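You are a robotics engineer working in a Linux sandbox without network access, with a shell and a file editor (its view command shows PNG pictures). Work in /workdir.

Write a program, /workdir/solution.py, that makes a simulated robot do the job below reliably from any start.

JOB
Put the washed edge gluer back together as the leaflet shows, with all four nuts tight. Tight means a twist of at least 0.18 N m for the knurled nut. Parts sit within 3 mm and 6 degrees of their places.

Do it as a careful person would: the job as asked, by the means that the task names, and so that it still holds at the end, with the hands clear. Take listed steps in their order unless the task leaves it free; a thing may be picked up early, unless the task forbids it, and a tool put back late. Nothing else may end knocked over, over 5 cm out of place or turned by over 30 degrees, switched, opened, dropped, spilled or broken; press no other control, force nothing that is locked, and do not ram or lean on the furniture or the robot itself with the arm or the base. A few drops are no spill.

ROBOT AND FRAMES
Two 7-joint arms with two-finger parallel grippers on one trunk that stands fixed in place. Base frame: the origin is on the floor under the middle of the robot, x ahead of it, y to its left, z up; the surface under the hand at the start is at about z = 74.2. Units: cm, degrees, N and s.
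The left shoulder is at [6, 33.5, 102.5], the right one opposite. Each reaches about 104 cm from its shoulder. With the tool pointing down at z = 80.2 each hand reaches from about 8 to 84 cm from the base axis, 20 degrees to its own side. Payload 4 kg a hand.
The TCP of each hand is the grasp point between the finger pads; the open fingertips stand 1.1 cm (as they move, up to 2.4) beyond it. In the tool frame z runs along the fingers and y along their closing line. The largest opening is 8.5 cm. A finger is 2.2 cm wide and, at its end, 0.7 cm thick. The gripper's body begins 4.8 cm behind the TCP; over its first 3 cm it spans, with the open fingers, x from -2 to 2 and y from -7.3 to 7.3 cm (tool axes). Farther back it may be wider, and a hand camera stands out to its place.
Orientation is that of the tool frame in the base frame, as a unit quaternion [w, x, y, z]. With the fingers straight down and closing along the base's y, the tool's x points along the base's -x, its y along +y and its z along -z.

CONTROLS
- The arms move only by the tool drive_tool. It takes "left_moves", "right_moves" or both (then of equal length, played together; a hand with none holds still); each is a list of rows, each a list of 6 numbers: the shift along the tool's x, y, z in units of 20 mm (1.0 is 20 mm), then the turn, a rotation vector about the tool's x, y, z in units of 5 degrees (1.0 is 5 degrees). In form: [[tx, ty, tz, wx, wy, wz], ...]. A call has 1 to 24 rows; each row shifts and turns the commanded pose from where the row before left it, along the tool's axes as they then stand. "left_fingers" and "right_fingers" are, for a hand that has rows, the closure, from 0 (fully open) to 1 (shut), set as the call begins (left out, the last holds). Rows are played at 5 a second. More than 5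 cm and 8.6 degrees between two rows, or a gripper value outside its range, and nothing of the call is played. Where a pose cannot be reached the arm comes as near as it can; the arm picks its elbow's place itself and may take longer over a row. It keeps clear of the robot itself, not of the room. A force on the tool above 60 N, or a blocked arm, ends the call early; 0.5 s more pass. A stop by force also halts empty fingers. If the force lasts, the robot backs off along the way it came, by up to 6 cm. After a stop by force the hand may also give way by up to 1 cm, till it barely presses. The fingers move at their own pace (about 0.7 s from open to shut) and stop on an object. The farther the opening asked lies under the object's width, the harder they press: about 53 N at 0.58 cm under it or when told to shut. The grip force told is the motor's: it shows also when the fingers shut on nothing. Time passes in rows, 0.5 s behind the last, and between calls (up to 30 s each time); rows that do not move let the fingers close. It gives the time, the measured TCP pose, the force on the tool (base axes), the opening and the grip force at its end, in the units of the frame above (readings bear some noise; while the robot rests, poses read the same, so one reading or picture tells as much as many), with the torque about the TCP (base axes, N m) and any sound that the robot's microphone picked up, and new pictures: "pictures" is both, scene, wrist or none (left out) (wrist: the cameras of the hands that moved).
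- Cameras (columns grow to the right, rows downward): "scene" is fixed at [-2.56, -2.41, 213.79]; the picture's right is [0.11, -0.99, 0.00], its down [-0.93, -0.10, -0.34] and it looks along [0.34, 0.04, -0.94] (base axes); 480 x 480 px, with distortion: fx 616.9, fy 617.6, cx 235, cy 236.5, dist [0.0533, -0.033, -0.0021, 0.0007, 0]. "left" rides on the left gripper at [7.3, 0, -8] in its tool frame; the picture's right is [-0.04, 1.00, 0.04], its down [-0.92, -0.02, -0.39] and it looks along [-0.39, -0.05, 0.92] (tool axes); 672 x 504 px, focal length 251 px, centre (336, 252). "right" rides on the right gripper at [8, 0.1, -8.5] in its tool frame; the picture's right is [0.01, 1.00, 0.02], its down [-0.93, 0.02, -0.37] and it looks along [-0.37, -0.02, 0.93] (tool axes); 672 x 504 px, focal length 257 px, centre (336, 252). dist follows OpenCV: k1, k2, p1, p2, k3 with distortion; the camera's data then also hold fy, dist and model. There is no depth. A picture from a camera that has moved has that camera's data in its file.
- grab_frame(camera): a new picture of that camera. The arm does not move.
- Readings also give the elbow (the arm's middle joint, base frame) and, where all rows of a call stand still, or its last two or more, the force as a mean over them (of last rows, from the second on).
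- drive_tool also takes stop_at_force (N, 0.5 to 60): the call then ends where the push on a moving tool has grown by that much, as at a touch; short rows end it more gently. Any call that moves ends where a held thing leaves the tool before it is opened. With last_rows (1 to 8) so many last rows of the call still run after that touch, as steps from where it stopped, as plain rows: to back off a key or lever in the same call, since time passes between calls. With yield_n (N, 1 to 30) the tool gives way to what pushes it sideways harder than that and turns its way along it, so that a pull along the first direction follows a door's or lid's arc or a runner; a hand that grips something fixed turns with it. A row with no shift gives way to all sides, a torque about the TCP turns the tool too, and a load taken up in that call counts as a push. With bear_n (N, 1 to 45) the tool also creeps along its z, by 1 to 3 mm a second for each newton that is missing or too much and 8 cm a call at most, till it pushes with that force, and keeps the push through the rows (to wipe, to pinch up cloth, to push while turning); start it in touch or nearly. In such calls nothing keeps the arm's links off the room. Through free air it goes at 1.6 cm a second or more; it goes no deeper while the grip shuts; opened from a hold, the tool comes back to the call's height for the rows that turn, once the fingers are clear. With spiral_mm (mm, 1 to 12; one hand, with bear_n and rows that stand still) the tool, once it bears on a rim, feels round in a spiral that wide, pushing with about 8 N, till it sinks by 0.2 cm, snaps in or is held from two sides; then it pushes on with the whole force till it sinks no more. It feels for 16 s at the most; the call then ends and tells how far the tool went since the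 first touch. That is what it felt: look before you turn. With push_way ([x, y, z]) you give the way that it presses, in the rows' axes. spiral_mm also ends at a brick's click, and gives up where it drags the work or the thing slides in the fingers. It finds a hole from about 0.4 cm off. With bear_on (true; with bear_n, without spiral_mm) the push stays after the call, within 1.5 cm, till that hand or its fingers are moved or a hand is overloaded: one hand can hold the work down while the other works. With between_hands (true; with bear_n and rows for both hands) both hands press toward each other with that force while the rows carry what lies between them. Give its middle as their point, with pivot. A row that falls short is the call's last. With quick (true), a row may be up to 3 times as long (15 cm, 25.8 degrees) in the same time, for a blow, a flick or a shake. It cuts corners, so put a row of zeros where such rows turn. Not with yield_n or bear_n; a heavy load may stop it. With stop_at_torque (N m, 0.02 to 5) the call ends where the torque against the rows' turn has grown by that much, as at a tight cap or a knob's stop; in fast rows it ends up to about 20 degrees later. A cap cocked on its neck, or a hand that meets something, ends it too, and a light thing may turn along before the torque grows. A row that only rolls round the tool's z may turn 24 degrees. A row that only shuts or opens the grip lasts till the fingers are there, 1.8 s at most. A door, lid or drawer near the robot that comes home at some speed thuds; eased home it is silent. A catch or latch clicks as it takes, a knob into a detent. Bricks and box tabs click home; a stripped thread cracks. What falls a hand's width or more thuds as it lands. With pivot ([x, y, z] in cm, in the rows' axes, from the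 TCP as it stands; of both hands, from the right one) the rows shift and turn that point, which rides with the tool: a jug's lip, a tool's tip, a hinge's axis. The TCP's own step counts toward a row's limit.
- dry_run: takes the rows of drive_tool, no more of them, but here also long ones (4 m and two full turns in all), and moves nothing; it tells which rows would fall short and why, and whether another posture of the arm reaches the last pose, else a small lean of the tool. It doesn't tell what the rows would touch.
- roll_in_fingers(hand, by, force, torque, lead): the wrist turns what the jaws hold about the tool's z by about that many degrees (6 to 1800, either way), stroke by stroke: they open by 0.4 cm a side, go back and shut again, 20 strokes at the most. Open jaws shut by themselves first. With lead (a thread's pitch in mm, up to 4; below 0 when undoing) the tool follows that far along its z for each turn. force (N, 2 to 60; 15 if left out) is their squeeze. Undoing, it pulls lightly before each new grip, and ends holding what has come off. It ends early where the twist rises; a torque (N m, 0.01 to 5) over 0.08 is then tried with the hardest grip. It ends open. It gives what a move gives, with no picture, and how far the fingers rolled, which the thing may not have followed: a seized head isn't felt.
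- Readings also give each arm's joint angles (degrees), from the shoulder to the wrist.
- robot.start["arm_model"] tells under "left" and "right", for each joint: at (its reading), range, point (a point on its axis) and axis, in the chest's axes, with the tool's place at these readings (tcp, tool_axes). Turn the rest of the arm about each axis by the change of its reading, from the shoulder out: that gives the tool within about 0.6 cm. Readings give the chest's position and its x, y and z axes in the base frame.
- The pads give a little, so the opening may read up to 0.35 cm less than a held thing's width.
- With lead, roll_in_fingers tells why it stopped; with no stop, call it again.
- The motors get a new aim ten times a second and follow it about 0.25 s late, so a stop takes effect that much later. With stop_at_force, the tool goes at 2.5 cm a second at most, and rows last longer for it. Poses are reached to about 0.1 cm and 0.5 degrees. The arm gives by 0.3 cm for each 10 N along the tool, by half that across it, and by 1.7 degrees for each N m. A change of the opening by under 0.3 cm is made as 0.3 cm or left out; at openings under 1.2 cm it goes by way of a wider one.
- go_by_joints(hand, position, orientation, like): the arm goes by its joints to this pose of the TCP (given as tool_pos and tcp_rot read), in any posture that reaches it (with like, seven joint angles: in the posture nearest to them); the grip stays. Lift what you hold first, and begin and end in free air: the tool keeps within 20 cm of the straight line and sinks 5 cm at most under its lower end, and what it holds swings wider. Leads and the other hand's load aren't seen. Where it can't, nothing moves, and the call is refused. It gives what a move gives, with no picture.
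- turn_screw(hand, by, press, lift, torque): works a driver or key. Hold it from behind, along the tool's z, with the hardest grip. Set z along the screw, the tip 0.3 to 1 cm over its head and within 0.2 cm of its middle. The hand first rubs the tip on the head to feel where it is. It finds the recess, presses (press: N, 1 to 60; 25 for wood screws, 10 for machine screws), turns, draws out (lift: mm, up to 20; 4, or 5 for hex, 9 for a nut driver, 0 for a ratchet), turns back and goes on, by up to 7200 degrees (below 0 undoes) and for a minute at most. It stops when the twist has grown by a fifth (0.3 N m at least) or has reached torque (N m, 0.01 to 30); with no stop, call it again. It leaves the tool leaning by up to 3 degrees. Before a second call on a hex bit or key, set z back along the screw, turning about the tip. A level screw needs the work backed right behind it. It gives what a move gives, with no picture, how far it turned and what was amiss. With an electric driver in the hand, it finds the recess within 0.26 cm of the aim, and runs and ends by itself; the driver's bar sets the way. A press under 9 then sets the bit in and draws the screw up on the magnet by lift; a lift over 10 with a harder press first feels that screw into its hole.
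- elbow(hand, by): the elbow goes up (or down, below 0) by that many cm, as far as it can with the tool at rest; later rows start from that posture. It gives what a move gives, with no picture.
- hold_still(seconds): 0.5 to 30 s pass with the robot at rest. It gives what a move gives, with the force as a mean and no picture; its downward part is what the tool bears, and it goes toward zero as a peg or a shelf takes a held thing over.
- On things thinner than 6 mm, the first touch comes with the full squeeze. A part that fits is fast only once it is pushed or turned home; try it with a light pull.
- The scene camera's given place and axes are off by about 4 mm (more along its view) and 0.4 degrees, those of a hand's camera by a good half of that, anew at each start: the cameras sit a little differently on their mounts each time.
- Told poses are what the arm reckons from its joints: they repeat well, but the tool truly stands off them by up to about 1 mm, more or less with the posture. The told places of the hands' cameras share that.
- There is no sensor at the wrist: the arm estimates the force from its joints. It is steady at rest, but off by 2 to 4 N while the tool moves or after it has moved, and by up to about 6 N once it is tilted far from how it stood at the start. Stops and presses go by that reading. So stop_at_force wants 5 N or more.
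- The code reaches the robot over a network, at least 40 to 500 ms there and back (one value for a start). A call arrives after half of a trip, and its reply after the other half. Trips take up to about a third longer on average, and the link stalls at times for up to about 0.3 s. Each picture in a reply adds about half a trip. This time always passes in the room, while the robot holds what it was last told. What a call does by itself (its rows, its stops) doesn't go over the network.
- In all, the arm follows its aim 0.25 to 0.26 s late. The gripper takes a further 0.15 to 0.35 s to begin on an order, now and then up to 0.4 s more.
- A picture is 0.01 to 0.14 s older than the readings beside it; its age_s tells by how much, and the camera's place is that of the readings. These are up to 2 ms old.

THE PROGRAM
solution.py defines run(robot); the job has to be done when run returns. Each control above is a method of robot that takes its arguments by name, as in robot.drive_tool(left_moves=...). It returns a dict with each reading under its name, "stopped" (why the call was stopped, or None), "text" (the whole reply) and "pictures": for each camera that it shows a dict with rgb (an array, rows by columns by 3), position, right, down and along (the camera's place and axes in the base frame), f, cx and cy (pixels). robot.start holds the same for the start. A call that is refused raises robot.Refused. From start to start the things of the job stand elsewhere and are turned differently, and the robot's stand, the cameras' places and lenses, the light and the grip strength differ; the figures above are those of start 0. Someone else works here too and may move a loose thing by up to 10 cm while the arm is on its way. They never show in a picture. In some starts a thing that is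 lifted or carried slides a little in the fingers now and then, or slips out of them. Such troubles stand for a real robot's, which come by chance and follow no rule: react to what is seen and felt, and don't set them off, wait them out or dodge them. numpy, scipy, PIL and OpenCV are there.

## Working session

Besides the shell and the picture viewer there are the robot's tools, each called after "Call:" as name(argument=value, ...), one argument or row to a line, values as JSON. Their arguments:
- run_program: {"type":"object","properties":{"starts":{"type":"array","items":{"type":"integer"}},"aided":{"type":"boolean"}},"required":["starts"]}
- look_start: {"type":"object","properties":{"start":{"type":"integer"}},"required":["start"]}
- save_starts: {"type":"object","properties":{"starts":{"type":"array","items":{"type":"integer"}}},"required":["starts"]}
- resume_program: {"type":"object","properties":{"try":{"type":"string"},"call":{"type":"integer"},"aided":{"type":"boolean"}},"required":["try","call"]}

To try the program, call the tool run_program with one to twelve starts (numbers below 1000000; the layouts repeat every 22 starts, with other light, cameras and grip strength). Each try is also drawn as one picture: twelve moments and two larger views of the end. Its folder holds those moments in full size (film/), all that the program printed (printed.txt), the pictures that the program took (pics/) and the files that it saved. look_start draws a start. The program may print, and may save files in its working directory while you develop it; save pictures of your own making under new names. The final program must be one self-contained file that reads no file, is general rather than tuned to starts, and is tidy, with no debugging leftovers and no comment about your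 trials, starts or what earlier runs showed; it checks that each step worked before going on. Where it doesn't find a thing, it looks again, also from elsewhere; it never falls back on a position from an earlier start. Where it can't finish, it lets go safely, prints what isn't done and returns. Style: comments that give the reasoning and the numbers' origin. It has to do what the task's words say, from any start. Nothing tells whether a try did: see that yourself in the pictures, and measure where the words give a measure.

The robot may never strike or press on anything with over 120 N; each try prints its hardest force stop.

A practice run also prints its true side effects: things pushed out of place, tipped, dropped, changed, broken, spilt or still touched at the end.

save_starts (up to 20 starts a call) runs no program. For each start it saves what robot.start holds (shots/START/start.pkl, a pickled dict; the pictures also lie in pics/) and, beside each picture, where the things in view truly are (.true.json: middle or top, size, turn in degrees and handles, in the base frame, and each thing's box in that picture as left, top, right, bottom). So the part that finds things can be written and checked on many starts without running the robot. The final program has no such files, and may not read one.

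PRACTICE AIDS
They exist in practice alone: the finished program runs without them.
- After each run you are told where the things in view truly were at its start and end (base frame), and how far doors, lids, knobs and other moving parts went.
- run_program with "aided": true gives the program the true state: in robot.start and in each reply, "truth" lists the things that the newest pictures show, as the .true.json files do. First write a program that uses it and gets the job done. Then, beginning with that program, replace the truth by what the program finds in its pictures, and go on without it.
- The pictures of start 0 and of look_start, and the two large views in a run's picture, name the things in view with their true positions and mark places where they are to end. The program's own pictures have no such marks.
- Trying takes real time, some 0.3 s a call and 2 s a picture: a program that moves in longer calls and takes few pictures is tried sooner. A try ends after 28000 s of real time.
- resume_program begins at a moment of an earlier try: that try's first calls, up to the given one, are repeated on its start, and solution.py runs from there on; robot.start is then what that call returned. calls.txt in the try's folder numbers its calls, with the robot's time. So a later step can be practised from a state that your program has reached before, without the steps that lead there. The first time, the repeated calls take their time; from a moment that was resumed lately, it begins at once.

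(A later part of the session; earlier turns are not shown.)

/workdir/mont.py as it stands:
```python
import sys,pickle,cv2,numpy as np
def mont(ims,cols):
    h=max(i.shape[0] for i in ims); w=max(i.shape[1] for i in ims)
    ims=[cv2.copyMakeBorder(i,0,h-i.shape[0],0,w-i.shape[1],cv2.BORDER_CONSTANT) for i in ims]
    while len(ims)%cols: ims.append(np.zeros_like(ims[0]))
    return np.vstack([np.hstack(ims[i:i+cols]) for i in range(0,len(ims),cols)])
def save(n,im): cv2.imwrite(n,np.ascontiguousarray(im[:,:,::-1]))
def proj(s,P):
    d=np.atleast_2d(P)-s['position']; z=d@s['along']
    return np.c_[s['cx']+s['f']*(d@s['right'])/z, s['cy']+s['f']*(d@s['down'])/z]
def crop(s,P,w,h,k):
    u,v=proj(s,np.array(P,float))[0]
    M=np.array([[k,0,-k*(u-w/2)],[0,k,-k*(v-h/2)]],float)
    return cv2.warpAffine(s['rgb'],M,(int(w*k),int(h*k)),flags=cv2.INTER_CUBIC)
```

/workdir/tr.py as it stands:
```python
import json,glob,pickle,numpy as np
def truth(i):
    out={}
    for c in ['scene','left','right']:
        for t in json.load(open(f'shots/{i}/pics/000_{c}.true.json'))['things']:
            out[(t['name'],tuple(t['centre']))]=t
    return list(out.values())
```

```bash
cd /workdir && cat src/40_vision.py
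```

```text
# ----------------------------------------------------------------------------------------------
# Seeing: colours tell about where a part is, its edges tell exactly where
# ----------------------------------------------------------------------------------------------
# Colours are told relative to the bench's green, which takes out the light's and the camera's
# cast: red and blue are log ratios against green, light is the log of the brightness.
COLOURS = {
    "bench": lambda red, blue, light: (np.abs(red) < 0.05) & (np.abs(blue) < 0.07) & (light > -0.8),
    "green": lambda red, blue, light: (red < -0.06) & (blue < 0.12),
    "grey": lambda red, blue, light: (red > 0.05) & (red < 0.3) & (blue > -0.14) & (light > -0.6),
    "dark": lambda red, blue, light: (red < 0.26) & np.where(light < -0.8, (red > -0.03) & (blue > -0.2),
                                                             (red > 0.055) & (blue > -0.05) & (light < -0.15)),
    "blue": lambda red, blue, light: (blue > 0.24) & (red < 0.08),
    "red": lambda red, blue, light: (red > 0.6) & (blue > -0.75 * red),
    "orange": lambda red, blue, light: (red > 0.38) & (blue < 0.05),
    "bronze": lambda red, blue, light: (red > 0.16) & (red < 0.85) & (blue < -0.14),
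    "wood": lambda red, blue, light: (red > 0.2) & (blue < 0.05),
    "yellow": lambda red, blue, light: (red > 0.06) & (red < 0.6) & (blue < -0.2 - 0.5 * red),
    # Brass glares white where it mirrors a lamp.
    "brass": lambda red, blue, light: (red > 0.05) & (red < 0.6) & ((blue < -0.14) | (light > 0.25)),
}


class Camera:
    """A hand camera: its told place on the tool, the measured correction to that, and the bench's colour."""

    def __init__(self, picture, tool):
        self.mount = inverse(tool) @ told_pose(picture)
        self.correction = np.eye(4)
        self.bench = None


def told_pose(picture):
    return pose(picture["position"], turn(turn_vector(np.c_[picture["right"], picture["down"], picture["along"]])))


class View:
    """One picture of a hand camera."""

    def __init__(self, picture, camera, width):
        self.camera, self.told, self.width = camera, told_pose(picture), width
        self.tool = self.told @ inverse(camera.mount)
        self.focal, self.centre = picture["f"], np.array([picture["cx"], picture["cy"]]) - 0.5
        self.rgb = np.asarray(picture["rgb"])
        self.size = np.array(self.rgb.shape[1::-1])
        # Brightness and two colour differences; the second parts steel from the bench.
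        mix = np.array([[0.3, 0.6, 0.1], [1.5, -1.5, 0], [0, -0.7, 0.7]], np.float32)
        self.channels = cv2.GaussianBlur(self.rgb.astype(np.float32), (0, 0), 0.6) @ mix.T
        self.grain = 1 + np.median(np.linalg.norm(np.diff(self.channels[:260:4], axis=1), axis=2))
        self.masks = {}

    @property
    def pose(self):
        return self.told @ self.camera.correction

    @property
    def eye(self):
        return self.pose[:3, 3]

    def tones(self):
        logs = np.log(cv2.GaussianBlur(self.rgb.astype(np.float32), (0, 0), 0.9) + 4)
        return np.dstack([logs[..., 0] - logs[..., 1], logs[..., 2] - logs[..., 1], logs.mean(2)])

    def edge_field(self):
        """Near each pixel, the way across the edges as a complex number with its angle doubled."""
        slope = sum(way * cv2.Sobel(self.channels, -1, *order, scale=1 / 8) for way, order in ((1, (1, 0)), (1j, (0, 1))))
        field = (slope ** 2).sum(2) / ((np.abs(slope) ** 2).sum(2) + (1.5 * self.grain) ** 2)
        return ndimage.gaussian_filter(field, 1.3)

    def past_hand(self):
        """Mask of the pixels that the gripper does not cover."""
        pixels = lattice((0, 0), self.size, 4)
        far = apply(self.camera.mount @ self.camera.correction,
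                    30 * np.c_[(pixels - self.centre) / self.focal, np.ones(len(pixels))])
        hidden = gripper_shape(round(self.width, 1)).hides(far, apply(inverse(self.tool), self.eye), 0.12)
        clear = ~hidden.reshape(self.size // 4 + 1).T
        return cv2.resize(clear.astype(np.float32), tuple(self.size)) > 0.9

    def mask(self, colour):
        if colour not in self.masks:
            self.masks[colour] = COLOURS[colour](*np.moveaxis(self.tones - self.camera.bench, 2, 0))
        return self.masks[colour]

    def project(self, points):
        local = apply(inverse(self.pose), points)
        return self.centre + self.focal * local[..., :2] / np.maximum(local[..., 2:], 0.1)

    def pixels(self, points):
        """Index of each point's pixel, and whether the point is in the picture, past the gripper."""
        exact = self.project(points)
        column, row = np.rint(np.clip(exact, 0, self.size - 1)).astype(int).T
        return (row, column), ((exact > 2) & (exact < self.size - 3)).all(1) & self.past_hand[row, column]

    def shows(self, points, others=()):
        """Which points are in the picture and behind none of the others, which are (shape, pose)."""
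        shown = self.pixels(points)[1]
        for shape, where in others:
            back = inverse(where)
            shown[shown] = ~shape.hides(apply(back, points[shown]), apply(back, self.eye), 0.04)
        return shown

    def nearest_edges(self, pixels, normals, reach):
        """Along each normal, the offset of the best edge within reach (pixels), and its weight from 0 to 1."""
        offsets = np.arange(-reach - 1, reach + 1.01, 0.5)
        lines = pixels[:, None] + offsets[:, None] * normals[:, None]
        aside = (normals @ [[0, 1], [-1, 0]])[:, None]
        profile = sum(cv2.remap(self.channels, (lines + k * aside).astype(np.float32), None, cv2.INTER_CUBIC,
                                borderMode=cv2.BORDER_REPLICATE) for k in (-1, 0, 1)) / 3
        slope = np.linalg.norm(profile[:, 2:] - profile[:, :-2], axis=2)
        middle, offsets = slope[:, 1:-1], offsets[2:-2]
        strength = (middle - 1.5 * self.grain).clip(0) * (middle >= slope[:, :-2]) * (middle > slope[:, 2:])
        best = (np.sqrt(strength) * np.exp(-(offsets / reach) ** 2)).argmax(1)
        rows = np.arange(len(best))
        a, b, c = (slope[rows, best + k] for k in range(3))
        peak = offsets[best] + (0.25 * (a - c) / np.minimum(a - 2 * b + c, -1e-6)).clip(-0.5, 0.5)
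        return peak, strength[rows, best] / (strength[rows, best] + 2 * self.grain)

    def edges(self, shape, where, reach, others=()):
        """Matches the shape's outline to the picture.

        Gives the edge points, how each one's picture moves for a shift of the point (pixels
        per cm), how far off the edge was found (pixels), and the weight of that find.
        """
        points, tangents = shape.outline(apply(inverse(where), self.eye))
        points, tangents = apply(where, points), tangents @ where[:3, :3].T
        shown = self.shows(points, others)
        points, tangents = points[shown], tangents[shown]
        if not len(points):
            return points, points, np.zeros(0), np.zeros(0)
        return (points, *self.match(points, tangents, reach))

    def hits(self, shape, where, others):
        """The points of the shape's outline, and whether the picture has an edge at each."""
        points, _, offsets, weights = self.edges(shape, where, 2, others)
        return points, (weights > 0.15) & (np.abs(offsets) < 1.2)

    def match(self, points, tangents, reach):
        pixels, local = self.project(points), apply(inverse(self.pose), points)
        normals = unit(self.project(points + 0.01 * tangents) - pixels) @ [[0, 1], [-1, 0]]
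        rates = np.c_[normals, -(normals * local[:, :2]).sum(1) / local[:, 2]] * self.focal / local[:, 2:]
        offsets, weights = self.nearest_edges(pixels, normals, reach)
        # An edge that runs toward the camera crowds its points into a few pixels.
        spread = np.linalg.norm(np.cross(tangents, unit(points - self.eye)), axis=1)
        return rates @ self.pose[:3, :3].T, offsets, weights * spread


def robust_step(jacobian, offsets, weights, reach, spread, so_far):
    """One least-squares step that ignores stray edges; spread is how far each unknown may be off."""
    step, prior = np.zeros(len(spread)), 1 / np.maximum(spread, 1e-5) ** 2
    for _ in range(5):
        weight = weights / (1 + ((offsets - jacobian @ step) / (0.4 * reach)) ** 2) ** 2
        step = np.linalg.solve(jacobian.T @ (jacobian * weight[:, None]) + np.diag(prior),
                               jacobian.T @ (weight * offsets) - prior * so_far)
    return step


def motion_jacobian(points, rates, axes):
    """Pixels for each cm and degree that the points move along and about the given axes."""
    rates = rates @ axes[:3, :3]
    return np.c_[rates, np.radians(np.cross(apply(inverse(axes), points), rates))]


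def moved(axes, motion):
    return axes @ pose(motion[:3], turn(motion[3:6])) @ inverse(axes)


def search(shape, start, views, spread, others=(), axes=None, count=3000):
    """A first guess for fit: the best of many poses scattered within spread of start."""
    axes = pose(start[:3, 3]) if axes is None else axes
    motions = np.random.default_rng(0).uniform(-1, 1, (count, 6)) * spread
    motions[0] = 0
    turns, scores = turn(motions[:, 3:]).transpose(0, 2, 1), np.zeros(count)
    for view in views:
        points, tangents = shape.outline(apply(inverse(start), view.eye))
        chosen = np.flatnonzero(view.shows(apply(start, points), others))[::1 + len(points) // 100]
        pixels, ahead = (view.project(apply(axes, apply(inverse(axes) @ start, these[chosen]) @ turns + motions[:, None, :3]))
                         for these in (points, points + 0.01 * tangents))
        column, row = np.moveaxis(np.rint(np.clip(pixels, 0, view.size - 1)).astype(int), 2, 0)
        scores += (view.edge_field[row, column] * (unit(ahead - pixels) @ [1j, 1]) ** 2).real.sum(1)
    return moved(axes, motions[scores.argmax()]) @ start


def fit(shape, start, views, spread, reaches=(6, 4, 3, 2, 2), others=(), axes=None):
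    """The pose near start at which the shape's edges lie on the pictures' edges.

    spread gives the freedom along and about the axes, by default the base's through the shape's origin.
    """
    axes = pose(start[:3, 3]) if axes is None else axes
    motion = np.zeros(6)
    for reach in reaches:
        found = [view.edges(shape, moved(axes, motion) @ start, reach, others) for view in views]
        points, rates, offsets, weights = map(np.concatenate, zip(*found))
        motion += robust_step(motion_jacobian(points, rates, axes), offsets, weights, reach, spread, motion)
    return moved(axes, motion) @ start


def edge_support(shape, where, views, others=()):
    """The share of the shape's outline that lies on edges."""
    hits = np.concatenate([view.hits(shape, where, others)[1] for view in views])
    return hits.sum() / (len(hits) + 5)


def evidence(shape, where, views, others, colour=None):
    """How much outline lies on edges, next to the colour if one is given, less how much does not."""
    total = 0
    for view in views:
        points, hits = view.hits(shape, where, others)
        row, column = view.pixels(points)[0]
        if colour:
            hits &= ndimage.maximum_filter(view.mask(colour), 5)[row, column]
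        # Counted in cells of 3 pixels, so edges that fall together count once.
        cells = row // 3 + 1j * (column // 3)
        total += len(set(cells[hits])) - 1.5 * len(set(cells) - set(cells[hits]))
    return total


def likeness(shape, where, views, others=()):
    """From 0 to 1: edges on the outline, the right colours within it and other colours around it."""
    inside, outside = [], []
    for view, (colour, (low, high)) in itertools.product(views, shape.paints):
        points = apply(where, lattice(low + 0.2, high - 0.2, 0.6))
        inside.append(view.mask(colour)[view.pixels(points)[0]][view.shows(points, others)])
        points = apply(where, lattice(low - 0.7, high + 0.7, 0.7))
        behind, back = points + 6 * unit(points - view.eye), inverse(where)
        clear = view.shows(behind, others) & ~shape.hides(apply(back, behind), apply(back, view.eye), 0.3)
        outside.append(view.mask(colour)[view.pixels(points)[0]][clear])
    inside, outside = np.concatenate(inside), np.concatenate(outside)
    contrast = inside.sum() / (len(inside) + 1) - outside.sum() / (len(outside) + 1)
    return np.sqrt(max(contrast, 0) * edge_support(shape, where, views, others))


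def calibrate(camera, views, frame, scale):
    """Measures the camera's true mounting, with the frame and the finger pads as targets.

    Gives the frame's pose and scale as this hand sees them.
    """
    spread = np.r_[2, 2, 2, 0.05, 0.05, 5, [0.5] * 3, [0.3] * 3, 0.05]
    for reach in (8, 6, 6, 4, 4, 3, 3, 2, 2, 2):
        shape, rows = frame_shape(scale), []
        for view in views:
            points, rates, offsets, weights = view.edges(shape, frame, reach)
            growth = (rates * (points - frame[:3, 3])).sum(1) / scale
            rows.append((np.c_[motion_jacobian(points, rates, pose(frame[:3, 3])),
                               -motion_jacobian(points, rates, view.pose), growth], offsets, weights))
            pads = pads_shape(view.width)
            points = apply(view.tool, pads.points)
            # The pads are three times nearer than the bench, so an error moves them farther.
            rates, offsets, weights = view.match(points, pads.tangents @ view.tool[:3, :3].T, 2 * reach - 2)
            rows.append((np.c_[np.zeros((len(points), 6)), -motion_jacobian(points, rates, view.pose),
                               np.zeros(len(points))], offsets, 0.3 * weights))
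        step = robust_step(*map(np.concatenate, zip(*rows)), reach, spread, 0)
        frame = moved(pose(frame[:3, 3]), step) @ frame
        camera.correction = camera.correction @ pose(step[6:9], turn(step[9:12]))
        scale += step[12]
    return frame, scale


class Plan:
    """Several pictures laid over one another on level planes, as a map of an area of the bench."""

    CELL = 0.2

    def __init__(self, views, low, high):
        self.views, self.low = views, np.asarray(low, float)
        self.cells = np.rint(np.subtract(high, low) / self.CELL).astype(int) + 1
        self.ground = self.low + self.CELL * np.indices(self.cells).reshape(2, -1).T

    def layer(self, colour, height):
        """For each cell the share of the pictures that show this colour at this height; near ones count more."""
        points = np.c_[self.ground, np.full(len(self.ground), height)]
        votes, total = 0, 1e-12
        for view in self.views:
            index, shown = view.pixels(points)
            weight = shown / ((points - view.eye) ** 2).sum(1) ** 2
            votes, total = votes + weight * view.mask(colour)[index], total + weight
        return (votes / total).reshape(self.cells).astype(np.float32)

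    def matches(self, shape, rest, count):
        """The poses at which the shape's painted blocks, lying as rest and turned level, fit the map best."""
        blocks = []
        for colour, corners in shape.paints:
            low, high = np.sort(apply(rest, corners), axis=0)
            blocks.append((self.layer(colour, (low[2] + high[2]) / 2) ** 2, low[:2], high[:2]))
        half = int(max(np.hypot(*np.maximum(-low, high)) + 1.2 for _, low, high in blocks) / self.CELL)
        around = self.CELL * (np.moveaxis(np.indices((2 * half + 1,) * 2), 0, 2) - half)
        best, best_yaw = np.full(self.cells, -1.0), np.zeros(self.cells)
        for yaw in range(0, 180 * len(blocks), 6):
            local, score = around @ turn(yaw * Z)[:2, :2], 0
            for layer, low, high in blocks:
                out = np.maximum(low - local, local - high).max(2)
                inside, rim = out < 0, (out > 0.3) & (out < 0.9)
                score += cv2.filter2D(layer, -1, inside / inside.sum() - rim / rim.sum()) / len(blocks)
            best_yaw[score > best] = yaw
            best = np.maximum(best, score)
        peaks = np.argwhere((best == ndimage.maximum_filter(best, 13)) & (best > 0.2))
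        peaks = sorted(map(tuple, peaks), key=lambda cell: -best[cell])[:count]
        return [pose([*(self.low + self.CELL * np.array(cell)), 0], turn(best_yaw[cell] * Z)) @ rest
                for cell in peaks]


def tumbled_matches(shape, views, low, high, others, count=24):
    """Poses, any way up within the space from low to high, at which all pictures show the shape's colour."""
    colour, corners = shape.paints[0]
    cell, rng = 0.5, np.random.default_rng(0)
    cells = np.rint(np.subtract(high, low) / cell).astype(int) + 1
    points = low + cell * np.indices(cells).reshape(3, -1).T
    votes = np.array([view.mask(colour)[index] & shown for view in views for index, shown in [view.pixels(points)]])
    likely = np.flatnonzero(votes.sum(0) >= 2)
    for other, where in others:
        likely = likely[other.distance(apply(inverse(where), points[likely])) > 0]
    shown = np.array([view.shows(points[likely], others) for view in views])
    share = np.zeros(len(points))
    share[likely] = ((votes[:, likely] & shown).sum(0) / (shown.sum(0) + 0.5)) ** 3
    if not share.any():
        return []
    # Many random poses; the best ones climb on in ever smaller random steps.
    body = lattice(corners[0] + 0.2, corners[1] - 0.2, 1.2)
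    places = points[rng.choice(len(points), (count, 600), p=share ** 3 / (share ** 3).sum())]
    turns = Rotation.random(count * 600, rng).as_matrix().reshape(count, 600, 3, 3)
    for step in (1, 0.6, 0.3, 0):
        index = (body @ turns.swapaxes(2, 3) + places[:, :, None] - low) / cell
        top = np.arange(count), ndimage.map_coordinates(share.reshape(cells), np.moveaxis(index, 3, 0), order=1).mean(2).argmax(1)
        places = places[top][:, None] + rng.normal(0, 0.6 * step, (600, 3))
        turns = turn(rng.normal(0, 20 * step, (600, 3))) @ turns[top][:, None]
    return [pose(*entry) for entry in zip(places[:, 0], turns[:, 0])]


def nearest_views(views, point, count):
    """The pictures that show the surroundings of the point from nearest by."""
    near = point + 2.5 * np.array([X, -X, Y, -Y])
    return sorted(views, key=lambda view: np.linalg.norm(view.eye - point) + 100 * (~view.shows(near)).mean())[:count]


def bench_colour(views, height):
    """The commonest hue of the work area, with its brightness."""
    points = lattice((35, -40, height), (70, 30, height), 0.5)
    tones = np.vstack([view.tones[index][shown] for view in views for index, shown in [view.pixels(points)]])
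    colour = np.median(tones, axis=0)
    for limit in (0.1, 0.05, 0.05):
        colour = np.median(tones[np.linalg.norm((tones - colour)[:, :2], axis=1) < limit], axis=0)
    return colour


class Relief:
    """How high things may stand on each square cm of the bench: up to where a picture sees the bench past them."""

    def __init__(self, views, low, high, known):
        self.low, cells = np.asarray(low, float), np.rint(np.subtract(high, low)).astype(int) + 1
        points = self.low + np.indices(cells).reshape(3, -1).T + 0.5 * Z
        taken = np.ones(len(points), bool)
        for view in views:
            index, shown = view.pixels(points[taken])
            taken[taken] = ~(shown & ndimage.binary_erosion(view.mask("bench"), iterations=2)[index])
        heights = taken.reshape(cells).cumprod(2).sum(2)
        # Known things, given as (shape, pose), are kept clear of by their exact shapes instead.
        for shape, where in known:
            beside = shape.distance(apply(inverse(where), points[::cells[2]] * (X + Y) + where[2, 3] * Z)) < 1.2
            heights[beside.reshape(cells[:2])] = 0
        self.bare = heights == 0
        # Before the bench's near edge there is only the robot, which keeps clear of itself.
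        top = cv2.fillConvexPoly(np.zeros(cells[:2], np.uint8), cv2.convexHull(np.argwhere(self.bare.T)), 1)
        heights[(top.cumsum(0) <= 1) & top.any(0)] = 0
        # Tall things get a berth of 2 cm.
        self.heights = np.maximum(heights, ndimage.maximum_filter(heights * (heights > 11), 5))

    def covers(self, points):
        index = np.rint(points[:, :2] - self.low[:2]).astype(int).clip(0, np.subtract(self.heights.shape, 1))
        return points[:, 2] < self.low[2] + self.heights[tuple(index.T)]

    def bare_spots(self, radius):
        """Points of the bench, 3 cm apart, with nothing within radius."""
        room = ndimage.distance_transform_edt(self.bare)[::3, ::3]
        return [self.low + [3 * i, 3 * j, 0] for i, j in np.argwhere(room > radius)]
```

Call:
run_program(
  starts=[5,2,8],
  aided=true,
)

```text
start 5: the program ran to its end; ended at 1165 s after 419 calls; force stops 0; side effects: gluer wiper was dropped, not set down; picture: runs/024_start5/film.png
truly, at the start (base frame, cm): gluer frame middle [56.9, 3.4, 79.3], turned -83.0 degrees; glue pan middle [38.4, -5.9, 75.7], turned 83.0 degrees; glue roller middle [40.3, 43.5, 76.4], turned -170.0 degrees; pressure roller middle [69.0, 32.0, 75.6], turned 87.0 degrees; bearing block middle [70.7, -11.8, 76.0], turned 6.0 degrees; bearing cap middle [69.1, -28.3, 74.9], turned 44.0 degrees; bearing block middle [70.1, -18.4, 76.0], turned 96.0 degrees; bearing cap middle [61.4, 37.1, 74.9], turned -108.0 degrees; glue wiper middle [38.5, 20.1, 75.0], turned 176.0 degrees; feed table middle [64.2, -37.2, 74.6], turned -146.0 degrees; delivery table middle [59.6, -11.2, 74.6], turned 98.0 degrees; side guide middle [48.6, -28.7, 75.1], turned 70.0 degrees; knurled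 nut middle [36.2, 13.1, 74.8], turned 120.0 degrees; knurled nut middle [53.7, 15.4, 74.8], turned 121.0 degrees; knurled nut middle [36.5, 5.5, 74.8], turned -27.0 degrees; knurled nut middle [42.5, -18.9, 74.8], turned -100.0 degrees
truly, at the end (base frame, cm): gluer frame middle [56.9, 3.4, 79.3], turned -83.0 degrees; glue pan middle [56.9, 3.3, 77.0], turned -83.0 degrees; glue roller middle [57.0, 2.6, 79.0], turned -83.0 degrees; pressure roller middle [69.0, 32.0, 75.6], turned 87.0 degrees; bearing block middle [70.7, -11.8, 76.0], turned 6.0 degrees; bearing cap middle [69.1, -28.3, 74.9], turned 44.0 degrees; bearing block middle [70.1, -18.4, 76.0], turned 96.0 degrees; bearing cap middle [61.4, 37.1, 74.9], turned -108.0 degrees; glue wiper middle [43.8, 16.6, 75.0], turned 136.0 degrees; feed table middle [64.2, -37.2, 74.6], turned -146.0 degrees; delivery table middle [59.6, -11.2, 74.6], turned 98.0 degrees; side guide middle [48.6, -28.7, 75.1], turned 70.0 degrees; knurled nut middle [36.2, 13.1, 74.8], turned 120.0 degrees; knurled nut middle [53.7, 15.4, 74.8], turned 121.0 degrees; knurled nut middle [36.5, 5.5, 74.8], turned -27.0 degrees; knurled nut middle [42.5, -18.9, 74.8], turned -100.0 degrees

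start 2: the program ran to its end; ended at 997 s after 427 calls; force stops 0; side effects: none; picture: runs/024_start2/film.png
truly, at the start (base frame, cm): gluer frame middle [46.3, -1.1, 79.6], turned -79.0 degrees; glue pan middle [34.6, 13.2, 75.8], turned 67.0 degrees; glue roller middle [46.2, 24.9, 77.5], turned -97.0 degrees; pressure roller middle [28.7, 33.3, 75.7], turned 153.0 degrees; bearing block middle [61.6, 5.2, 76.1], turned 175.0 degrees; bearing cap middle [57.6, -12.5, 75.0], turned 113.0 degrees; bearing block middle [54.0, -20.6, 76.1], turned 162.0 degrees; bearing cap middle [61.8, -33.9, 75.0], turned 69.0 degrees; glue wiper middle [27.6, 24.2, 75.1], turned -39.0 degrees; feed table middle [30.3, -16.0, 74.7], turned 31.0 degrees; delivery table middle [30.8, -35.2, 74.7], turned -133.0 degrees; side guide middle [59.5, -23.6, 75.2], turned -144.0 degrees; knurled nut middle [64.1, -1.1, 74.9], turned 71.0 degrees; knurled nut middle [30.0, 7.1, 74.9], turned 107.0 degrees; knurled nut middle [43.8, -17.1, 74.9], turned -82.0 degrees; knurled nut middle [38.6, 29.6, 74.9], turned -66.0 degrees
truly, at the end (base frame, cm): gluer frame middle [46.3, -1.1, 79.6], turned -79.0 degrees; glue pan middle [46.3, -1.1, 77.1], turned 101.0 degrees; glue roller middle [46.4, -1.9, 79.2], turned -79.0 degrees; pressure roller middle [46.3, -1.1, 82.8], turned -79.0 degrees; bearing block middle [45.1, 4.9, 81.0], turned -79.0 degrees; bearing cap middle [28.1, 16.2, 75.1], turned -27.0 degrees; bearing block middle [47.4, -7.1, 81.0], turned -79.0 degrees; bearing cap middle [61.8, -33.9, 75.0], turned 69.0 degrees; glue wiper middle [49.2, -0.5, 79.6], turned -79.0 degrees; feed table middle [30.3, -16.0, 74.7], turned 31.0 degrees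; delivery table middle [30.8, -35.2, 74.7], turned -133.0 degrees; side guide middle [59.5, -23.6, 75.2], turned -144.0 degrees; knurled nut middle [64.1, -1.1, 74.9], turned 71.0 degrees; knurled nut middle [30.0, 7.1, 74.9], turned 107.0 degrees; knurled nut middle [43.8, -17.1, 74.9], turned -82.0 degrees; knurled nut middle [38.6, 29.6, 74.9], turned -66.0 degrees

start 8: the program ran to its end; ended at 1426 s after 484 calls; force stops 0; side effects: none; picture: runs/024_start8/film.png
truly, at the start (base frame, cm): gluer frame middle [58.6, 3.3, 78.8], turned -69.0 degrees; glue pan middle [41.6, 1.2, 75.2], turned 37.0 degrees; glue roller middle [49.2, 21.5, 76.0], turned 111.0 degrees; pressure roller middle [72.6, 25.0, 75.1], turned 91.0 degrees; bearing block middle [65.5, -15.2, 75.5], turned -147.0 degrees; bearing cap middle [37.5, 23.1, 74.4], turned -122.0 degrees; bearing block middle [73.8, -4.0, 75.5], turned 97.0 degrees; bearing cap middle [55.7, -31.1, 74.4], turned -170.0 degrees; glue wiper middle [56.1, -14.3, 74.5], turned -172.0 degrees; feed table middle [43.8, -14.7, 74.2], turned 44.0 degrees; delivery table middle [71.5, -27.5, 74.2], turned 26.0 degrees; side guide middle [74.8, 4.2, 74.6], turned 55.0 degrees; knurled nut middle [52.9, -22.3, 74.4], turned 38.0 degrees; knurled nut middle [40.4, 13.7, 74.4], turned -27.0 degrees; knurled nut middle [39.6, -6.4, 74.4], turned 63.0 degrees; knurled nut middle [41.6, -23.9, 74.4], turned 2.0 degrees
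truly, at the end (base frame, cm): gluer frame middle [58.6, 3.3, 78.8], turned -69.0 degrees; glue pan middle [58.6, 3.3, 76.5], turned -69.0 degrees; glue roller middle [58.8, 2.7, 78.5], turned -69.0 degrees; pressure roller middle [72.6, 25.0, 75.1], turned 91.0 degrees; bearing block middle [65.5, -15.2, 75.5], turned -147.0 degrees; bearing cap middle [37.5, 23.1, 74.4], turned -122.0 degrees; bearing block middle [73.8, -4.0, 75.5], turned 97.0 degrees; bearing cap middle [55.7, -31.1, 74.4], turned -170.0 degrees; glue wiper middle [54.7, -11.7, 74.5], turned -94.0 degrees; feed table middle [43.8, -14.7, 74.2], turned 44.0 degrees; delivery table middle [71.5, -27.5, 74.2], turned 26.0 degrees; side guide middle [74.8, 4.2, 74.6], turned 55.0 degrees; knurled nut middle [52.9, -22.3, 74.4], turned 38.0 degrees; knurled nut middle [40.5, 13.7, 74.4], turned -27.0 degrees; knurled nut middle [39.6, -6.4, 74.4], turned 63.0 degrees; knurled nut middle [41.6, -23.9, 74.4], turned 2.0 degrees
```

```bash
cd /workdir; for s in 5 2 8; do echo == $s; grep -E "INJECT|TROUBLE|plan|inspect|tumbled|take|way_round|width|Trace|Error" runs/024_start$s/log.txt | cut -c1-230 | tail -62 | head -48; done
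```

```text
== 5
c153 435s  width 1.43 0.90 63.60
c155 440s TROUBLE the fingers missed the glue wiper
c175 492s  way_round [414 453 453 722 -251 24 74 -218]
c175 492s inspect glue wiper 0.97 <[41.87 14.80 74.95] yaw 133.9 tilt 178.0> vs truth [-0.03 0.01 -0.04] yaw 134 tilt 180 #19
c175 492s plan glue wiper 24.63 left <[-3.47 0.00 -1.85] yaw 0.0 tilt 0.0> [DETOUR <[43.00 19.00 75.41] yaw 0.1 tilt 180.0>]
c180 515s take glue wiper left moved [0.04 0.06] like 0.96 vs truth [-0.03 0.05 0.01] yaw 134 tilt 180 #20
c180 515s  way_round [145 54]
c183 523s  width 1.43 0.90 63.40
c185 527s TROUBLE the fingers missed the glue wiper
c204 581s  way_round [440 473 450 749 -252 -71 19 -61]
c204 581s inspect glue wiper 0.98 <[42.17 15.08 74.98] yaw 132.7 tilt 177.8> vs truth [-0.03 -0.00 -0.01] yaw 133 tilt 180 #21
c204 581s plan glue wiper 26.99 left <[-3.47 0.00 -1.85] yaw 0.0 tilt 0.0> [DETOUR <[43.00 19.00 75.41] yaw 134.7 tilt 180.0>]
c209 604s take glue wiper left moved [0.05 0.09] like 0.96 vs truth [-0.02 0.05 0.01] yaw 133 tilt 180 #22
c209 604s  way_round [141 52]
c212 612s  width 1.43 0.90 63.30
c214 616s TROUBLE the fingers missed the glue wiper
c233 670s  way_round [432 460 481 724 -249 -158 42 139]
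c233 670s inspect glue wiper 0.98 <[42.46 15.35 74.98] yaw 131.9 tilt 177.6> vs truth [-0.04 -0.03 -0.01] yaw 132 tilt 180 #23
c233 670s plan glue wiper 26.53 left <[-3.47 0.00 -1.85] yaw 0.0 tilt 0.0> [DETOUR <[43.00 19.00 75.41] yaw -160.6 tilt 180.0>]
c238 693s take glue wiper left moved [0.07 0.10] like 0.96 vs truth [-0.06 0.03 0.01] yaw 132 tilt 180 #24
c238 693s  way_round [142 58]
c241 701s  width 1.43 0.90 63.40
c243 706s TROUBLE the fingers missed the glue wiper
c262 760s  way_round [427 451 459 736 -284 93 67 42]
c262 760s inspect glue wiper 0.98 <[42.68 15.63 74.97] yaw 130.8 tilt 177.9> vs truth [-0.03 -0.05 -0.02] yaw 131 tilt 180 #25
c262 760s plan glue wiper 22.11 left <[3.47 0.00 -1.85] yaw 180.0 tilt 0.0> [DETOUR <[43.00 19.00 75.41] yaw 130.6 tilt 180.0>]
c267 774s take glue wiper left moved [0.02 0.19] like 0.96 vs truth [-0.02 -0.04 0.01] yaw 131 tilt 180 #26
c267 774s  way_round [139 59]
c270 781s  width 1.43 0.90 63.50
c272 786s TROUBLE the fingers missed the glue wiper
c291 834s  way_round [418 506 460 737 -240 38 5 169]
c291 834s inspect glue wiper 0.98 <[42.95 15.83 74.97] yaw 132.2 tilt 178.0> vs truth [-0.05 -0.05 -0.02] yaw 132 tilt 180 #27
c291 834s plan glue wiper 22.14 left <[3.47 0.00 -1.85] yaw 180.0 tilt 0.0> [DETOUR <[43.00 19.00 75.41] yaw 126.5 tilt 180.0>]
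c296 848s take glue wiper left moved [0.03 0.14] like 0.96 vs truth [-0.03 -0.06 0.01] yaw 132 tilt 180 #28
c296 848s  way_round [139 55]
c299 855s  width 1.43 0.90 63.80
c301 860s TROUBLE the fingers missed the glue wiper
c320 909s  way_round [417 511 413 741 -219 69 -17 163]
c320 909s inspect glue wiper 0.98 <[43.24 16.13 74.96] yaw 133.6 tilt 177.9> vs truth [-0.06 0.04 -0.03] yaw 134 tilt 180 #29
c320 909s plan glue wiper 22.16 left <[3.47 0.00 -1.85] yaw 180.0 tilt 0.0> [DETOUR <[43.00 28.00 75.41] yaw -151.6 tilt 180.0>]
c325 923s take glue wiper left moved [0.03 0.09] like 0.96 vs truth [-0.03 0.04 0.01] yaw 134 tilt 180 #30
c325 923s  way_round [141 58]
c328 930s  width 1.43 0.90 64.00
c330 935s TROUBLE the fingers missed the glue wiper
c349 986s  way_round [426 530 433 749 -223 66 -20 149]
c349 986s inspect glue wiper 0.98 <[43.54 16.45 74.97] yaw 135.0 tilt 178.2> vs truth [-0.05 -0.04 -0.02] yaw 135 tilt 180 #31
c349 986s plan glue wiper 23.03 left <[3.47 0.00 -1.85] yaw 180.0 tilt 0.0> [DETOUR <[43.00 19.00 75.41] yaw -104.2 tilt 180.0>]
c354 1000s take glue wiper left moved [0.04 0.12] like 0.96 vs truth [-0.02 -0.06 0.01] yaw 135 tilt 180 #32
== 2
c87 229s take glue wiper left moved [0.01 0.09] like 0.99 vs truth [-0.04 0.07 0.04] yaw -39 tilt 0 #13
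c87 229s  way_round [106 47]
c90 237s  width 0.97 0.93 56.90
c103 263s plan bearing block 6.45 left <[0.00 0.00 1.27] yaw 0.0 tilt 180.0> 
c107 275s take bearing block left moved [0.04 0.14] like 0.98 vs truth [-0.04 0.02 0.04] #19
c110 283s  width 6.76 6.76 56.00
c124 314s plan bearing block 2.31 right <[-0.00 -0.00 1.27] yaw 180.0 tilt 180.0> 
c129 324s take bearing block right moved [0.11 0.26] like 0.95 vs truth [0.03 0.05 0.04] #25
c132 332s  width 6.76 6.76 56.30
c137 342s INJECT bearing block 0.25 [16.89 2.94 26.00]
c138 345s TROUBLE drop bearing block
c157 396s  way_round [531 531 531 531]
c157 396s inspect bearing block 0.93 <[47.19 -14.81 75.07] yaw -137.0 tilt 89.6> vs truth [-0.01 0.09 -0.03] yaw 119 tilt 90 #27
c157 396s plan bearing block 106.42 left <[-1.40 0.00 -0.41] yaw 0.0 tilt 54.0> [DETOUR <[28.00 -2.00 76.54] yaw 23.2 tilt 180.0>]
c163 419s take bearing block left moved [0.23 0.20] like 0.93 vs truth [-0.20 -0.04 0.04] yaw 119 tilt 90 #28
c166 426s  width 6.76 6.76 55.80
c194 516s  way_round [613 613 613 613]
c194 516s inspect bearing block 0.95 <[28.03 -1.84 76.08] yaw 23.2 tilt 179.7> vs truth [0.03 0.06 -0.02] yaw -157 tilt 180 #29
c194 516s plan bearing block 2.30 right <[0.00 0.00 1.27] yaw 0.0 tilt 180.0> 
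c199 533s take bearing block right moved [0.01 0.08] like 0.97 vs truth [0.04 0.07 0.04] yaw -157 tilt 180 #30
c202 541s  width 6.76 6.76 56.30
c216 572s plan pressure roller 20.41 left <[0.00 0.00 1.57] yaw 0.0 tilt 180.0> 
c221 590s take pressure roller left moved [0.14 0.39] like 0.89 vs truth [-0.05 0.11 0.04] #36
c224 597s  width 0.00 2.70 33.80
c227 602s TROUBLE the fingers missed the pressure roller
c246 653s  way_round [490 473 492 473 489 478 489 478]
c246 653s inspect pressure roller 0.85 <[34.42 24.67 75.67] yaw 75.9 tilt 0.2> vs truth [-0.08 0.07 -0.03] yaw 76 tilt 141 #38
c246 653s plan pressure roller 18.13 left <[0.00 0.00 1.57] yaw 0.0 tilt 180.0> 
c251 671s take pressure roller left moved [0.05 0.08] like 0.84 vs truth [-0.12 0.04 -0.03] yaw 76 tilt 141 #39
c254 678s  width 2.68 2.70 56.60
c267 708s plan bearing cap 4.44 right <[-0.00 -0.00 1.24] yaw 180.0 tilt 180.0> 
c272 722s take bearing cap right moved [0.09 0.12] like 0.94 vs truth [-0.01 0.05 0.04] #45
c275 730s  width 6.76 6.76 55.90
c280 749s INJECT bearing cap 0.54 [9.38 4.13 26.00]
c281 752s TROUBLE drop bearing cap
c300 810s  way_round [304 304 370 370 35 77 35 77]
c300 810s inspect bearing cap 0.92 <[64.77 -12.18 75.17] yaw -111.9 tilt 89.0> vs truth [-0.03 0.02 0.07] yaw -129 tilt 90 #47
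c300 810s plan bearing cap 95.74 right <[1.83 -2.18 0.00] yaw 90.0 tilt 90.0> [DETOUR <[28.00 16.00 75.54] yaw -57.4 tilt 90.0>]
c305 828s take bearing cap right moved [0.05 0.23] like 0.80 vs truth [0.02 0.00 0.04] yaw -129 tilt 90 #48
c308 835s  width 1.37 1.35 57.00
c336 920s  way_round [314 314 403 403 -10 89 -9 89]
c336 920s inspect bearing cap 0.93 <[28.11 16.23 75.12] yaw -179.8 tilt 90.1> vs truth [0.01 0.03 0.02] yaw -27 tilt 90 #49
c336 920s plan bearing cap 103.05 right <[-1.40 0.00 1.37] yaw 0.0 tilt 126.0> [DETOUR <[28.00 -2.00 75.44] yaw -60.5 tilt 0.0>]
c348 942s TROUBLE it found no way there; nothing moved
c348 942s plan bearing cap 109.48 right <[-1.40 0.00 1.37] yaw 0.0 tilt 126.0> [DETOUR <[52.00 -17.00 75.44] yaw 123.1 tilt 0.0>]
c351 946s TROUBLE it found no way there; nothing moved
c351 946s plan bearing cap 102.67 right <[-1.27 0.00 1.50] yaw 180.0 tilt 144.0> [DETOUR <[55.00 -17.00 75.44] yaw 102.9 tilt 0.0>]
c366 958s TROUBLE it found no way there; nothing moved
== 8
c240 678s inspect glue wiper 0.98 <[56.87 -11.79 74.50] yaw -96.6 tilt 178.7> vs truth [0.04 0.08 0.00] yaw -97 tilt 180 #25
c240 678s plan glue wiper 112.54 right <[0.85 0.00 -2.04] yaw 180.0 tilt 36.0> [DETOUR <[46.00 -32.00 78.86] yaw 121.3 tilt 90.0>]
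c245 702s take glue wiper right moved [0.10 0.09] like 0.86 vs truth [0.14 0.10 0.08] yaw -97 tilt 180 #26
c245 702s  way_round [64 26]
c248 709s  width 1.44 0.89 56.80
c250 714s TROUBLE the fingers missed the glue wiper
c269 770s  way_round [166 434 353 600 20 172 232 117]
c269 770s inspect glue wiper 0.98 <[56.57 -11.75 74.52] yaw -96.6 tilt 178.8> vs truth [-0.05 0.01 0.03] yaw -97 tilt 180 #27
c269 770s plan glue wiper 107.77 right <[0.85 0.00 -2.04] yaw 180.0 tilt 36.0> [DETOUR <[46.00 -35.00 78.86] yaw 12.9 tilt 90.0>]
c274 792s take glue wiper right moved [0.09 0.07] like 0.87 vs truth [0.03 0.03 0.08] yaw -97 tilt 180 #28
c274 792s  way_round [75 29]
c277 799s  width 1.44 0.89 56.90
c279 804s TROUBLE the fingers missed the glue wiper
c298 858s  way_round [361 403 343 592 -8 -55 211 49]
c298 858s inspect glue wiper 0.98 <[56.30 -11.73 74.52] yaw -96.5 tilt 178.8> vs truth [-0.03 0.03 0.03] yaw -96 tilt 180 #29
c298 858s plan glue wiper 107.84 right <[0.85 0.00 -2.04] yaw 180.0 tilt 36.0> [DETOUR <[46.00 -32.00 78.86] yaw 80.2 tilt 90.0>]
c303 880s take glue wiper right moved [0.04 0.60] like 0.93 vs truth [-0.00 0.06 0.08] yaw -96 tilt 180 #30
c303 880s  way_round [99 25]
c306 887s  width 1.44 0.89 56.30
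c308 891s TROUBLE the fingers missed the glue wiper
c327 945s  way_round [154 421 348 586 50 170 168 33]
c327 945s inspect glue wiper 0.98 <[56.02 -11.70 74.51] yaw -95.9 tilt 178.7> vs truth [-0.01 0.07 0.01] yaw -96 tilt 180 #31
c327 945s plan glue wiper 107.82 right <[0.85 0.00 -2.04] yaw 180.0 tilt 36.0> [DETOUR <[46.00 -32.00 78.86] yaw 104.2 tilt 90.0>]
c332 967s take glue wiper right moved [0.05 0.58] like 0.93 vs truth [0.02 0.11 0.08] yaw -96 tilt 180 #32
c332 967s  way_round [100 30]
c335 974s  width 1.44 0.89 57.10
c337 979s TROUBLE the fingers missed the glue wiper
c356 1036s  way_round [158 412 345 597 -33 -41 193 85]
c356 1036s inspect glue wiper 0.98 <[55.72 -11.67 74.51] yaw -95.4 tilt 178.9> vs truth [-0.01 0.01 0.01] yaw -95 tilt 180 #33
c356 1036s plan glue wiper 107.81 right <[0.85 0.00 -2.04] yaw 180.0 tilt 36.0> [DETOUR <[46.00 -32.00 78.86] yaw 114.3 tilt 90.0>]
c361 1057s take glue wiper right moved [0.12 0.09] like 0.88 vs truth [0.10 -0.02 0.08] yaw -95 tilt 180 #34
c361 1057s  way_round [75 25]
c364 1064s  width 1.44 0.89 57.00
c366 1069s TROUBLE the fingers missed the glue wiper
c385 1124s  way_round [235 438 380 607 -13 -102 185 -27]
c385 1124s inspect glue wiper 0.98 <[55.47 -11.66 74.53] yaw -95.0 tilt 178.2> vs truth [0.04 0.01 0.04] yaw -95 tilt 180 #35
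c385 1124s plan glue wiper 107.86 right <[0.85 0.00 -2.04] yaw 180.0 tilt 36.0> [DETOUR <[46.00 -32.00 78.86] yaw 87.5 tilt 90.0>]
c390 1147s take glue wiper right moved [0.10 0.06] like 0.88 vs truth [0.14 0.05 0.08] yaw -95 tilt 180 #36
c390 1147s  way_round [81 35]
c393 1154s  width 1.44 0.89 56.70
c395 1158s TROUBLE the fingers missed the glue wiper
c414 1211s  way_round [118 392 353 590 40 -123 153 63]
c414 1211s inspect glue wiper 0.97 <[55.25 -11.64 74.50] yaw -94.7 tilt 178.7> vs truth [0.02 0.04 0.00] yaw -95 tilt 180 #37
c414 1211s plan glue wiper 107.83 right <[0.85 0.00 -2.04] yaw 180.0 tilt 36.0> [DETOUR <[46.00 -35.00 78.86] yaw 17.9 tilt 90.0>]
c419 1233s take glue wiper right moved [0.07 0.49] like 0.92 vs truth [0.09 0.07 0.08] yaw -95 tilt 180 #38
c419 1233s  way_round [79 34]
c422 1240s  width 1.44 0.89 57.10
c424 1245s TROUBLE the fingers missed the glue wiper
```

```bash
cd /workdir && sed -n 334,428p runs/024_start2/calls.txt | cut -c1-260 | head -50; ls runs/024_start2 | tr '\n' ' '; tail -22 runs/024_start2/log.txt | cut -c1-200; cat lib.py; cat tp2.py
```

```text
334 917.7 s go_by_joints
335 920.0 s drive_tool
336 920.2 s grab_frame
337 925.2 s drive_tool
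338 927.0 s drive_tool
339 931.0 s go_by_joints
340 932.7 s go_by_joints
341 934.3 s go_by_joints
342 935.7 s go_by_joints
343 937.2 s go_by_joints
344 939.5 s go_by_joints
345 940.9 s go_by_joints
346 942.4 s go_by_joints
347 945.8 s drive_tool
348 949.4 s drive_tool
349 951.2 s go_by_joints
350 952.8 s go_by_joints
351 954.4 s go_by_joints
352 956.0 s go_by_joints
353 957.6 s go_by_joints
354 962.2 s drive_tool
355 966.9 s drive_tool
356 971.7 s drive_tool
357 976.2 s drive_tool
358 980.8 s drive_tool
359 985.7 s drive_tool
360 990.1 s drive_tool
361 996.9 s go_by_joints
calls.txt end.pkl film film.png log.txt o001.jpg o002.jpg o003.jpg o004.jpg o005.jpg o006.jpg o007.jpg o008.jpg o009.jpg o010.jpg o011.jpg o012.jpg o013.jpg o014.jpg o015.jpg o016.jpg o017.jpg o018.jpg o019.jpg o020.jpg o021.jpg o022.jpg o023.jpg o024.jpg o025.jpg o026.jpg o027.jpg o028.jpg o029.jpg o030.jpg o031.jpg o032.jpg o033.jpg o034.jpg o035.jpg o036.jpg o037.jpg o038.jpg o039.jpg o040.jpg o041.jpg o042.jpg o043.jpg o044.jpg o045.jpg o046.jpg o047.jpg o048.jpg o049.jpg pics printed.txt solution.py state_103.pkl state_124.pkl state_139.pkl state_175.pkl state_216.pkl state_228.pkl state_267.pkl state_282.pkl state_317.pkl state_348.pkl state_351.pkl state_366.pkl state_374.pkl state_384.pkl state_392.pkl state_400.pkl state_410.pkl state_418.pkl state_42.pkl state_63.pkl state_83.pkl views.pkl c366 958s --- checkpoint, real 690 s
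c366 958s plan bearing cap 103.13 right <[-1.40 0.00 1.37] yaw 0.0 tilt 126.0> [DETOUR <[28.00 -5.00 75.44] yaw -54.8 tilt 0.0>]
c374 962s TROUBLE it found no way there; nothing moved
c374 962s --- checkpoint, real 694 s
c374 962s plan bearing cap 103.45 right <[-1.27 0.00 1.50] yaw 180.0 tilt 144.0> [DETOUR <[28.00 -2.00 75.44] yaw -10.5 tilt 0.0>]
c384 967s TROUBLE it found no way there; nothing moved
c384 967s --- checkpoint, real 699 s
c384 967s plan bearing cap 103.15 right <[-1.40 0.00 1.37] yaw 0.0 tilt 126.0> [DETOUR <[28.00 -5.00 75.44] yaw -49.7 tilt 0.0>]
c392 972s TROUBLE it found no way there; nothing moved
c392 972s --- checkpoint, real 702 s
c392 972s plan bearing cap 103.13 right <[-1.40 0.00 1.37] yaw 0.0 tilt 126.0> [DETOUR <[28.00 -5.00 75.44] yaw -53.4 tilt 0.0>]
c400 976s TROUBLE it found no way there; nothing moved
c400 976s --- checkpoint, real 706 s
c400 976s plan bearing cap 102.72 right <[-1.27 0.00 1.50] yaw 180.0 tilt 144.0> [DETOUR <[58.00 -14.00 75.44] yaw 94.3 tilt 0.0>]
c410 981s TROUBLE it found no way there; nothing moved
c410 981s --- checkpoint, real 710 s
c410 981s plan bearing cap 109.10 right <[-1.40 0.00 1.37] yaw 0.0 tilt 126.0> [DETOUR <[61.00 10.00 75.44] yaw -28.6 tilt 0.0>]
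c418 986s TROUBLE it found no way there; nothing moved
c418 986s --- checkpoint, real 714 s
c418 986s plan bearing cap 103.15 right <[-1.40 0.00 1.37] yaw 0.0 tilt 126.0> [DETOUR <[28.00 -2.00 75.44] yaw -80.8 tilt 0.0>]
c426 990s TROUBLE it found no way there; nothing moved
c427 997s end, real 720 s
import glob,pickle,time,sys
from mont import mont,save
for _f in sorted(glob.glob('/workdir/src/[1-8]*.py')): exec(compile(open(_f).read(),_f,'exec'))
from tr import truth
np.set_printoptions(suppress=True,linewidth=200)
SC=np.array([1.017,1.013,1.022,0.992,1.024,0.989,1.026,1.017,0.979,1.009,1.001,1.043,1.052,0.981,0.976,0.985,0.994,1.031,1.014,1.006,0.985,1.006])*.947
def overlay(sh,T,v,size=(500,400),margin=12,others=()):
    P,_=sh.outline(apply(inverse(T),v.eye)); W=apply(T,P); uv=v.project(W); ok=v.shows(W,others)
    lo=np.maximum(uv.min(0)-margin,0);hi=np.minimum(uv.max(0)+margin,v.size)
    k=min(size[0]/(hi-lo)[0],size[1]/(hi-lo)[1])
    im=cv2.warpAffine(v.rgb,np.array([[k,0,-k*lo[0]],[0,k,-k*lo[1]]]),size,flags=cv2.INTER_CUBIC)
    for p in (uv[ok]-lo)*k: cv2.circle(im,(int(p[0]*16),int(p[1]*16)),12,(255,0,255),-1,cv2.LINE_AA,4)
    return im
def load8(i):
    S=pickle.load(open(f'runs/008_start{i}/shots.pkl','rb')); st=pickle.load(open(f'shots/{i}/start.pkl','rb'))
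    C={h:Camera(st['pictures'][h],pose(st[h+'_tool_pos'],Rotation.from_quat(np.roll(st[h+'_tcp_rot'],-1)).as_matrix())) for h in ('left','right')}
    V={h:[View(s,C[h],s['width']) for s in S if s['cam']==h] for h in C}
    for h in C: C[h].bench=bench_colour(V[h][:6],74)
    return C,V
import re,json
def log(*a,**k): pass
def versus(*a): return ''
class Run:
    def __init__(s,name):
        s.dir='/workdir/runs/'+name; s.meta={}
        with open(s.dir+'/views.pkl','rb') as f:
            while 1:
                try: m=pickle.load(f); s.meta[m['index']]=m
                except EOFError: break
        s.shots,s.st=pickle.load(open(s.dir+'/end.pkl','rb'))
        s.cams={}
        for h,d in zip(('left','right'),s.st['cams']):
            c=Camera.__new__(Camera); c.__dict__=d; s.cams[h]=c
        s.scale=s.st['scale']; s.kinds={k.name:k for k in make_kinds(s.scale)}
        s.log=open(s.dir+'/log.txt').read().splitlines()
        s.files={}
        for j in sorted(glob.glob(s.dir+'/pics/*.json')):
            if 'scene' not in j: s.files[j]=np.array(json.load(open(j))['position'])
        order=[f for f in s.files if '/000_' not in f]
        s.file=dict(zip(s.meta,order)) if len(order)==len(s.meta) else None
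    def view(s,i):
        m=s.meta[i]; T=m['told']
        f=s.file[i] if s.file else min(s.files,key=lambda j:np.linalg.norm(s.files[j]-T[:3,3]))
        pic=dict(rgb=cv2.imread(f[:-4]+'png')[:,:,::-1].copy(),position=T[:3,3],right=T[:3,0],down=T[:3,1],along=T[:3,2],f=m['f'],cx=m['c'][0],cy=m['c'][1])
        v=View(pic,s.cams[m['hand']],m['width']); v.truth=m['truth']; v.index=i
        return v
def load_state(path):
    st=pickle.load(open(path,'rb'))
    if isinstance(st,tuple): st=st[1]
    w=World(); w.frame,w.scale=st['frame'],st['scale']; w.bench=w.frame[2,3]; w.relief=Relief.__new__(Relief); w.relief.__dict__=st['relief']
    w.cradles=[(cradle_shape(w.scale),T) for T in st.get('cradles',[])]
    w.kinds=make_kinds(w.scale); w.parts=[Part(k) for k in w.kinds for _ in k.seats]
    for p,d in zip(w.parts,st['parts']): p.__dict__.update(d)
    arms=[]
    for i,h in enumerate(('left','right')):
        a=Arm.__new__(Arm); a.hand,a.reading,a.side=h,st['readings'][i],1-2*i
        a.joints=Kinematics.__new__(Kinematics); a.joints.__dict__=st['joints'][i]; arms.append(a)
    return w,arms
"""offline: turn every part upright from every face"""
from lib import *
class Rb: pass
for i in map(int,sys.argv[1:]):
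    r=Rb(); r.start=pickle.load(open(f'shots/{i}/start.pkl','rb')); job=Job(r); w=job.world
    st=pickle.load(open(f'runs/014_start{i}/state_42.pkl','rb'))
    w.frame,w.scale=st['frame'],st['scale']; w.bench=w.frame[2,3]; w.relief=Relief.__new__(Relief); w.relief.__dict__=st['relief']
    w.kinds=make_kinds(w.scale); w.parts=[Part(k) for k in w.kinds for _ in k.seats]
    for p,d in zip(w.parts,st['parts']): p.__dict__.update(d)
    done=set()
    for p in w.parts:
        home=p.pose
        if p.kind not in done and not p.kind.rolls:
            done.add(p.kind); out=[]; t0=time.time()
            for rest in p.kind.rests()[1:]:
                p.pose=pose([*home[:2,3],w.bench],turn(heading(home[:3,0])*Z))@rest; s=str(rest[2,:3].round().astype(int)).replace(' ','')
                for _ in range(5):
                    try: t=next_transfer(w,job.arms,p)
                    except Trouble: s+='FAIL'; break
                    s+=' %s%d(%d/%d)'%(t.arm.hand[0],t.cost,angle_between((t.start@t.hold)[:3,2],-Z)+.5,angle_between((t.goal@t.hold)[:3,2],-Z)+.5)
                    if t.seat is not None: break
                    p.pose=t.goal
                out.append(s)
            print(i,p.kind.name,'; '.join(out),'%ds'%(time.time()-t0),flush=True)
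        p.seat=inverse(w.frame)@w.free_seats(p.kind)[0]
```

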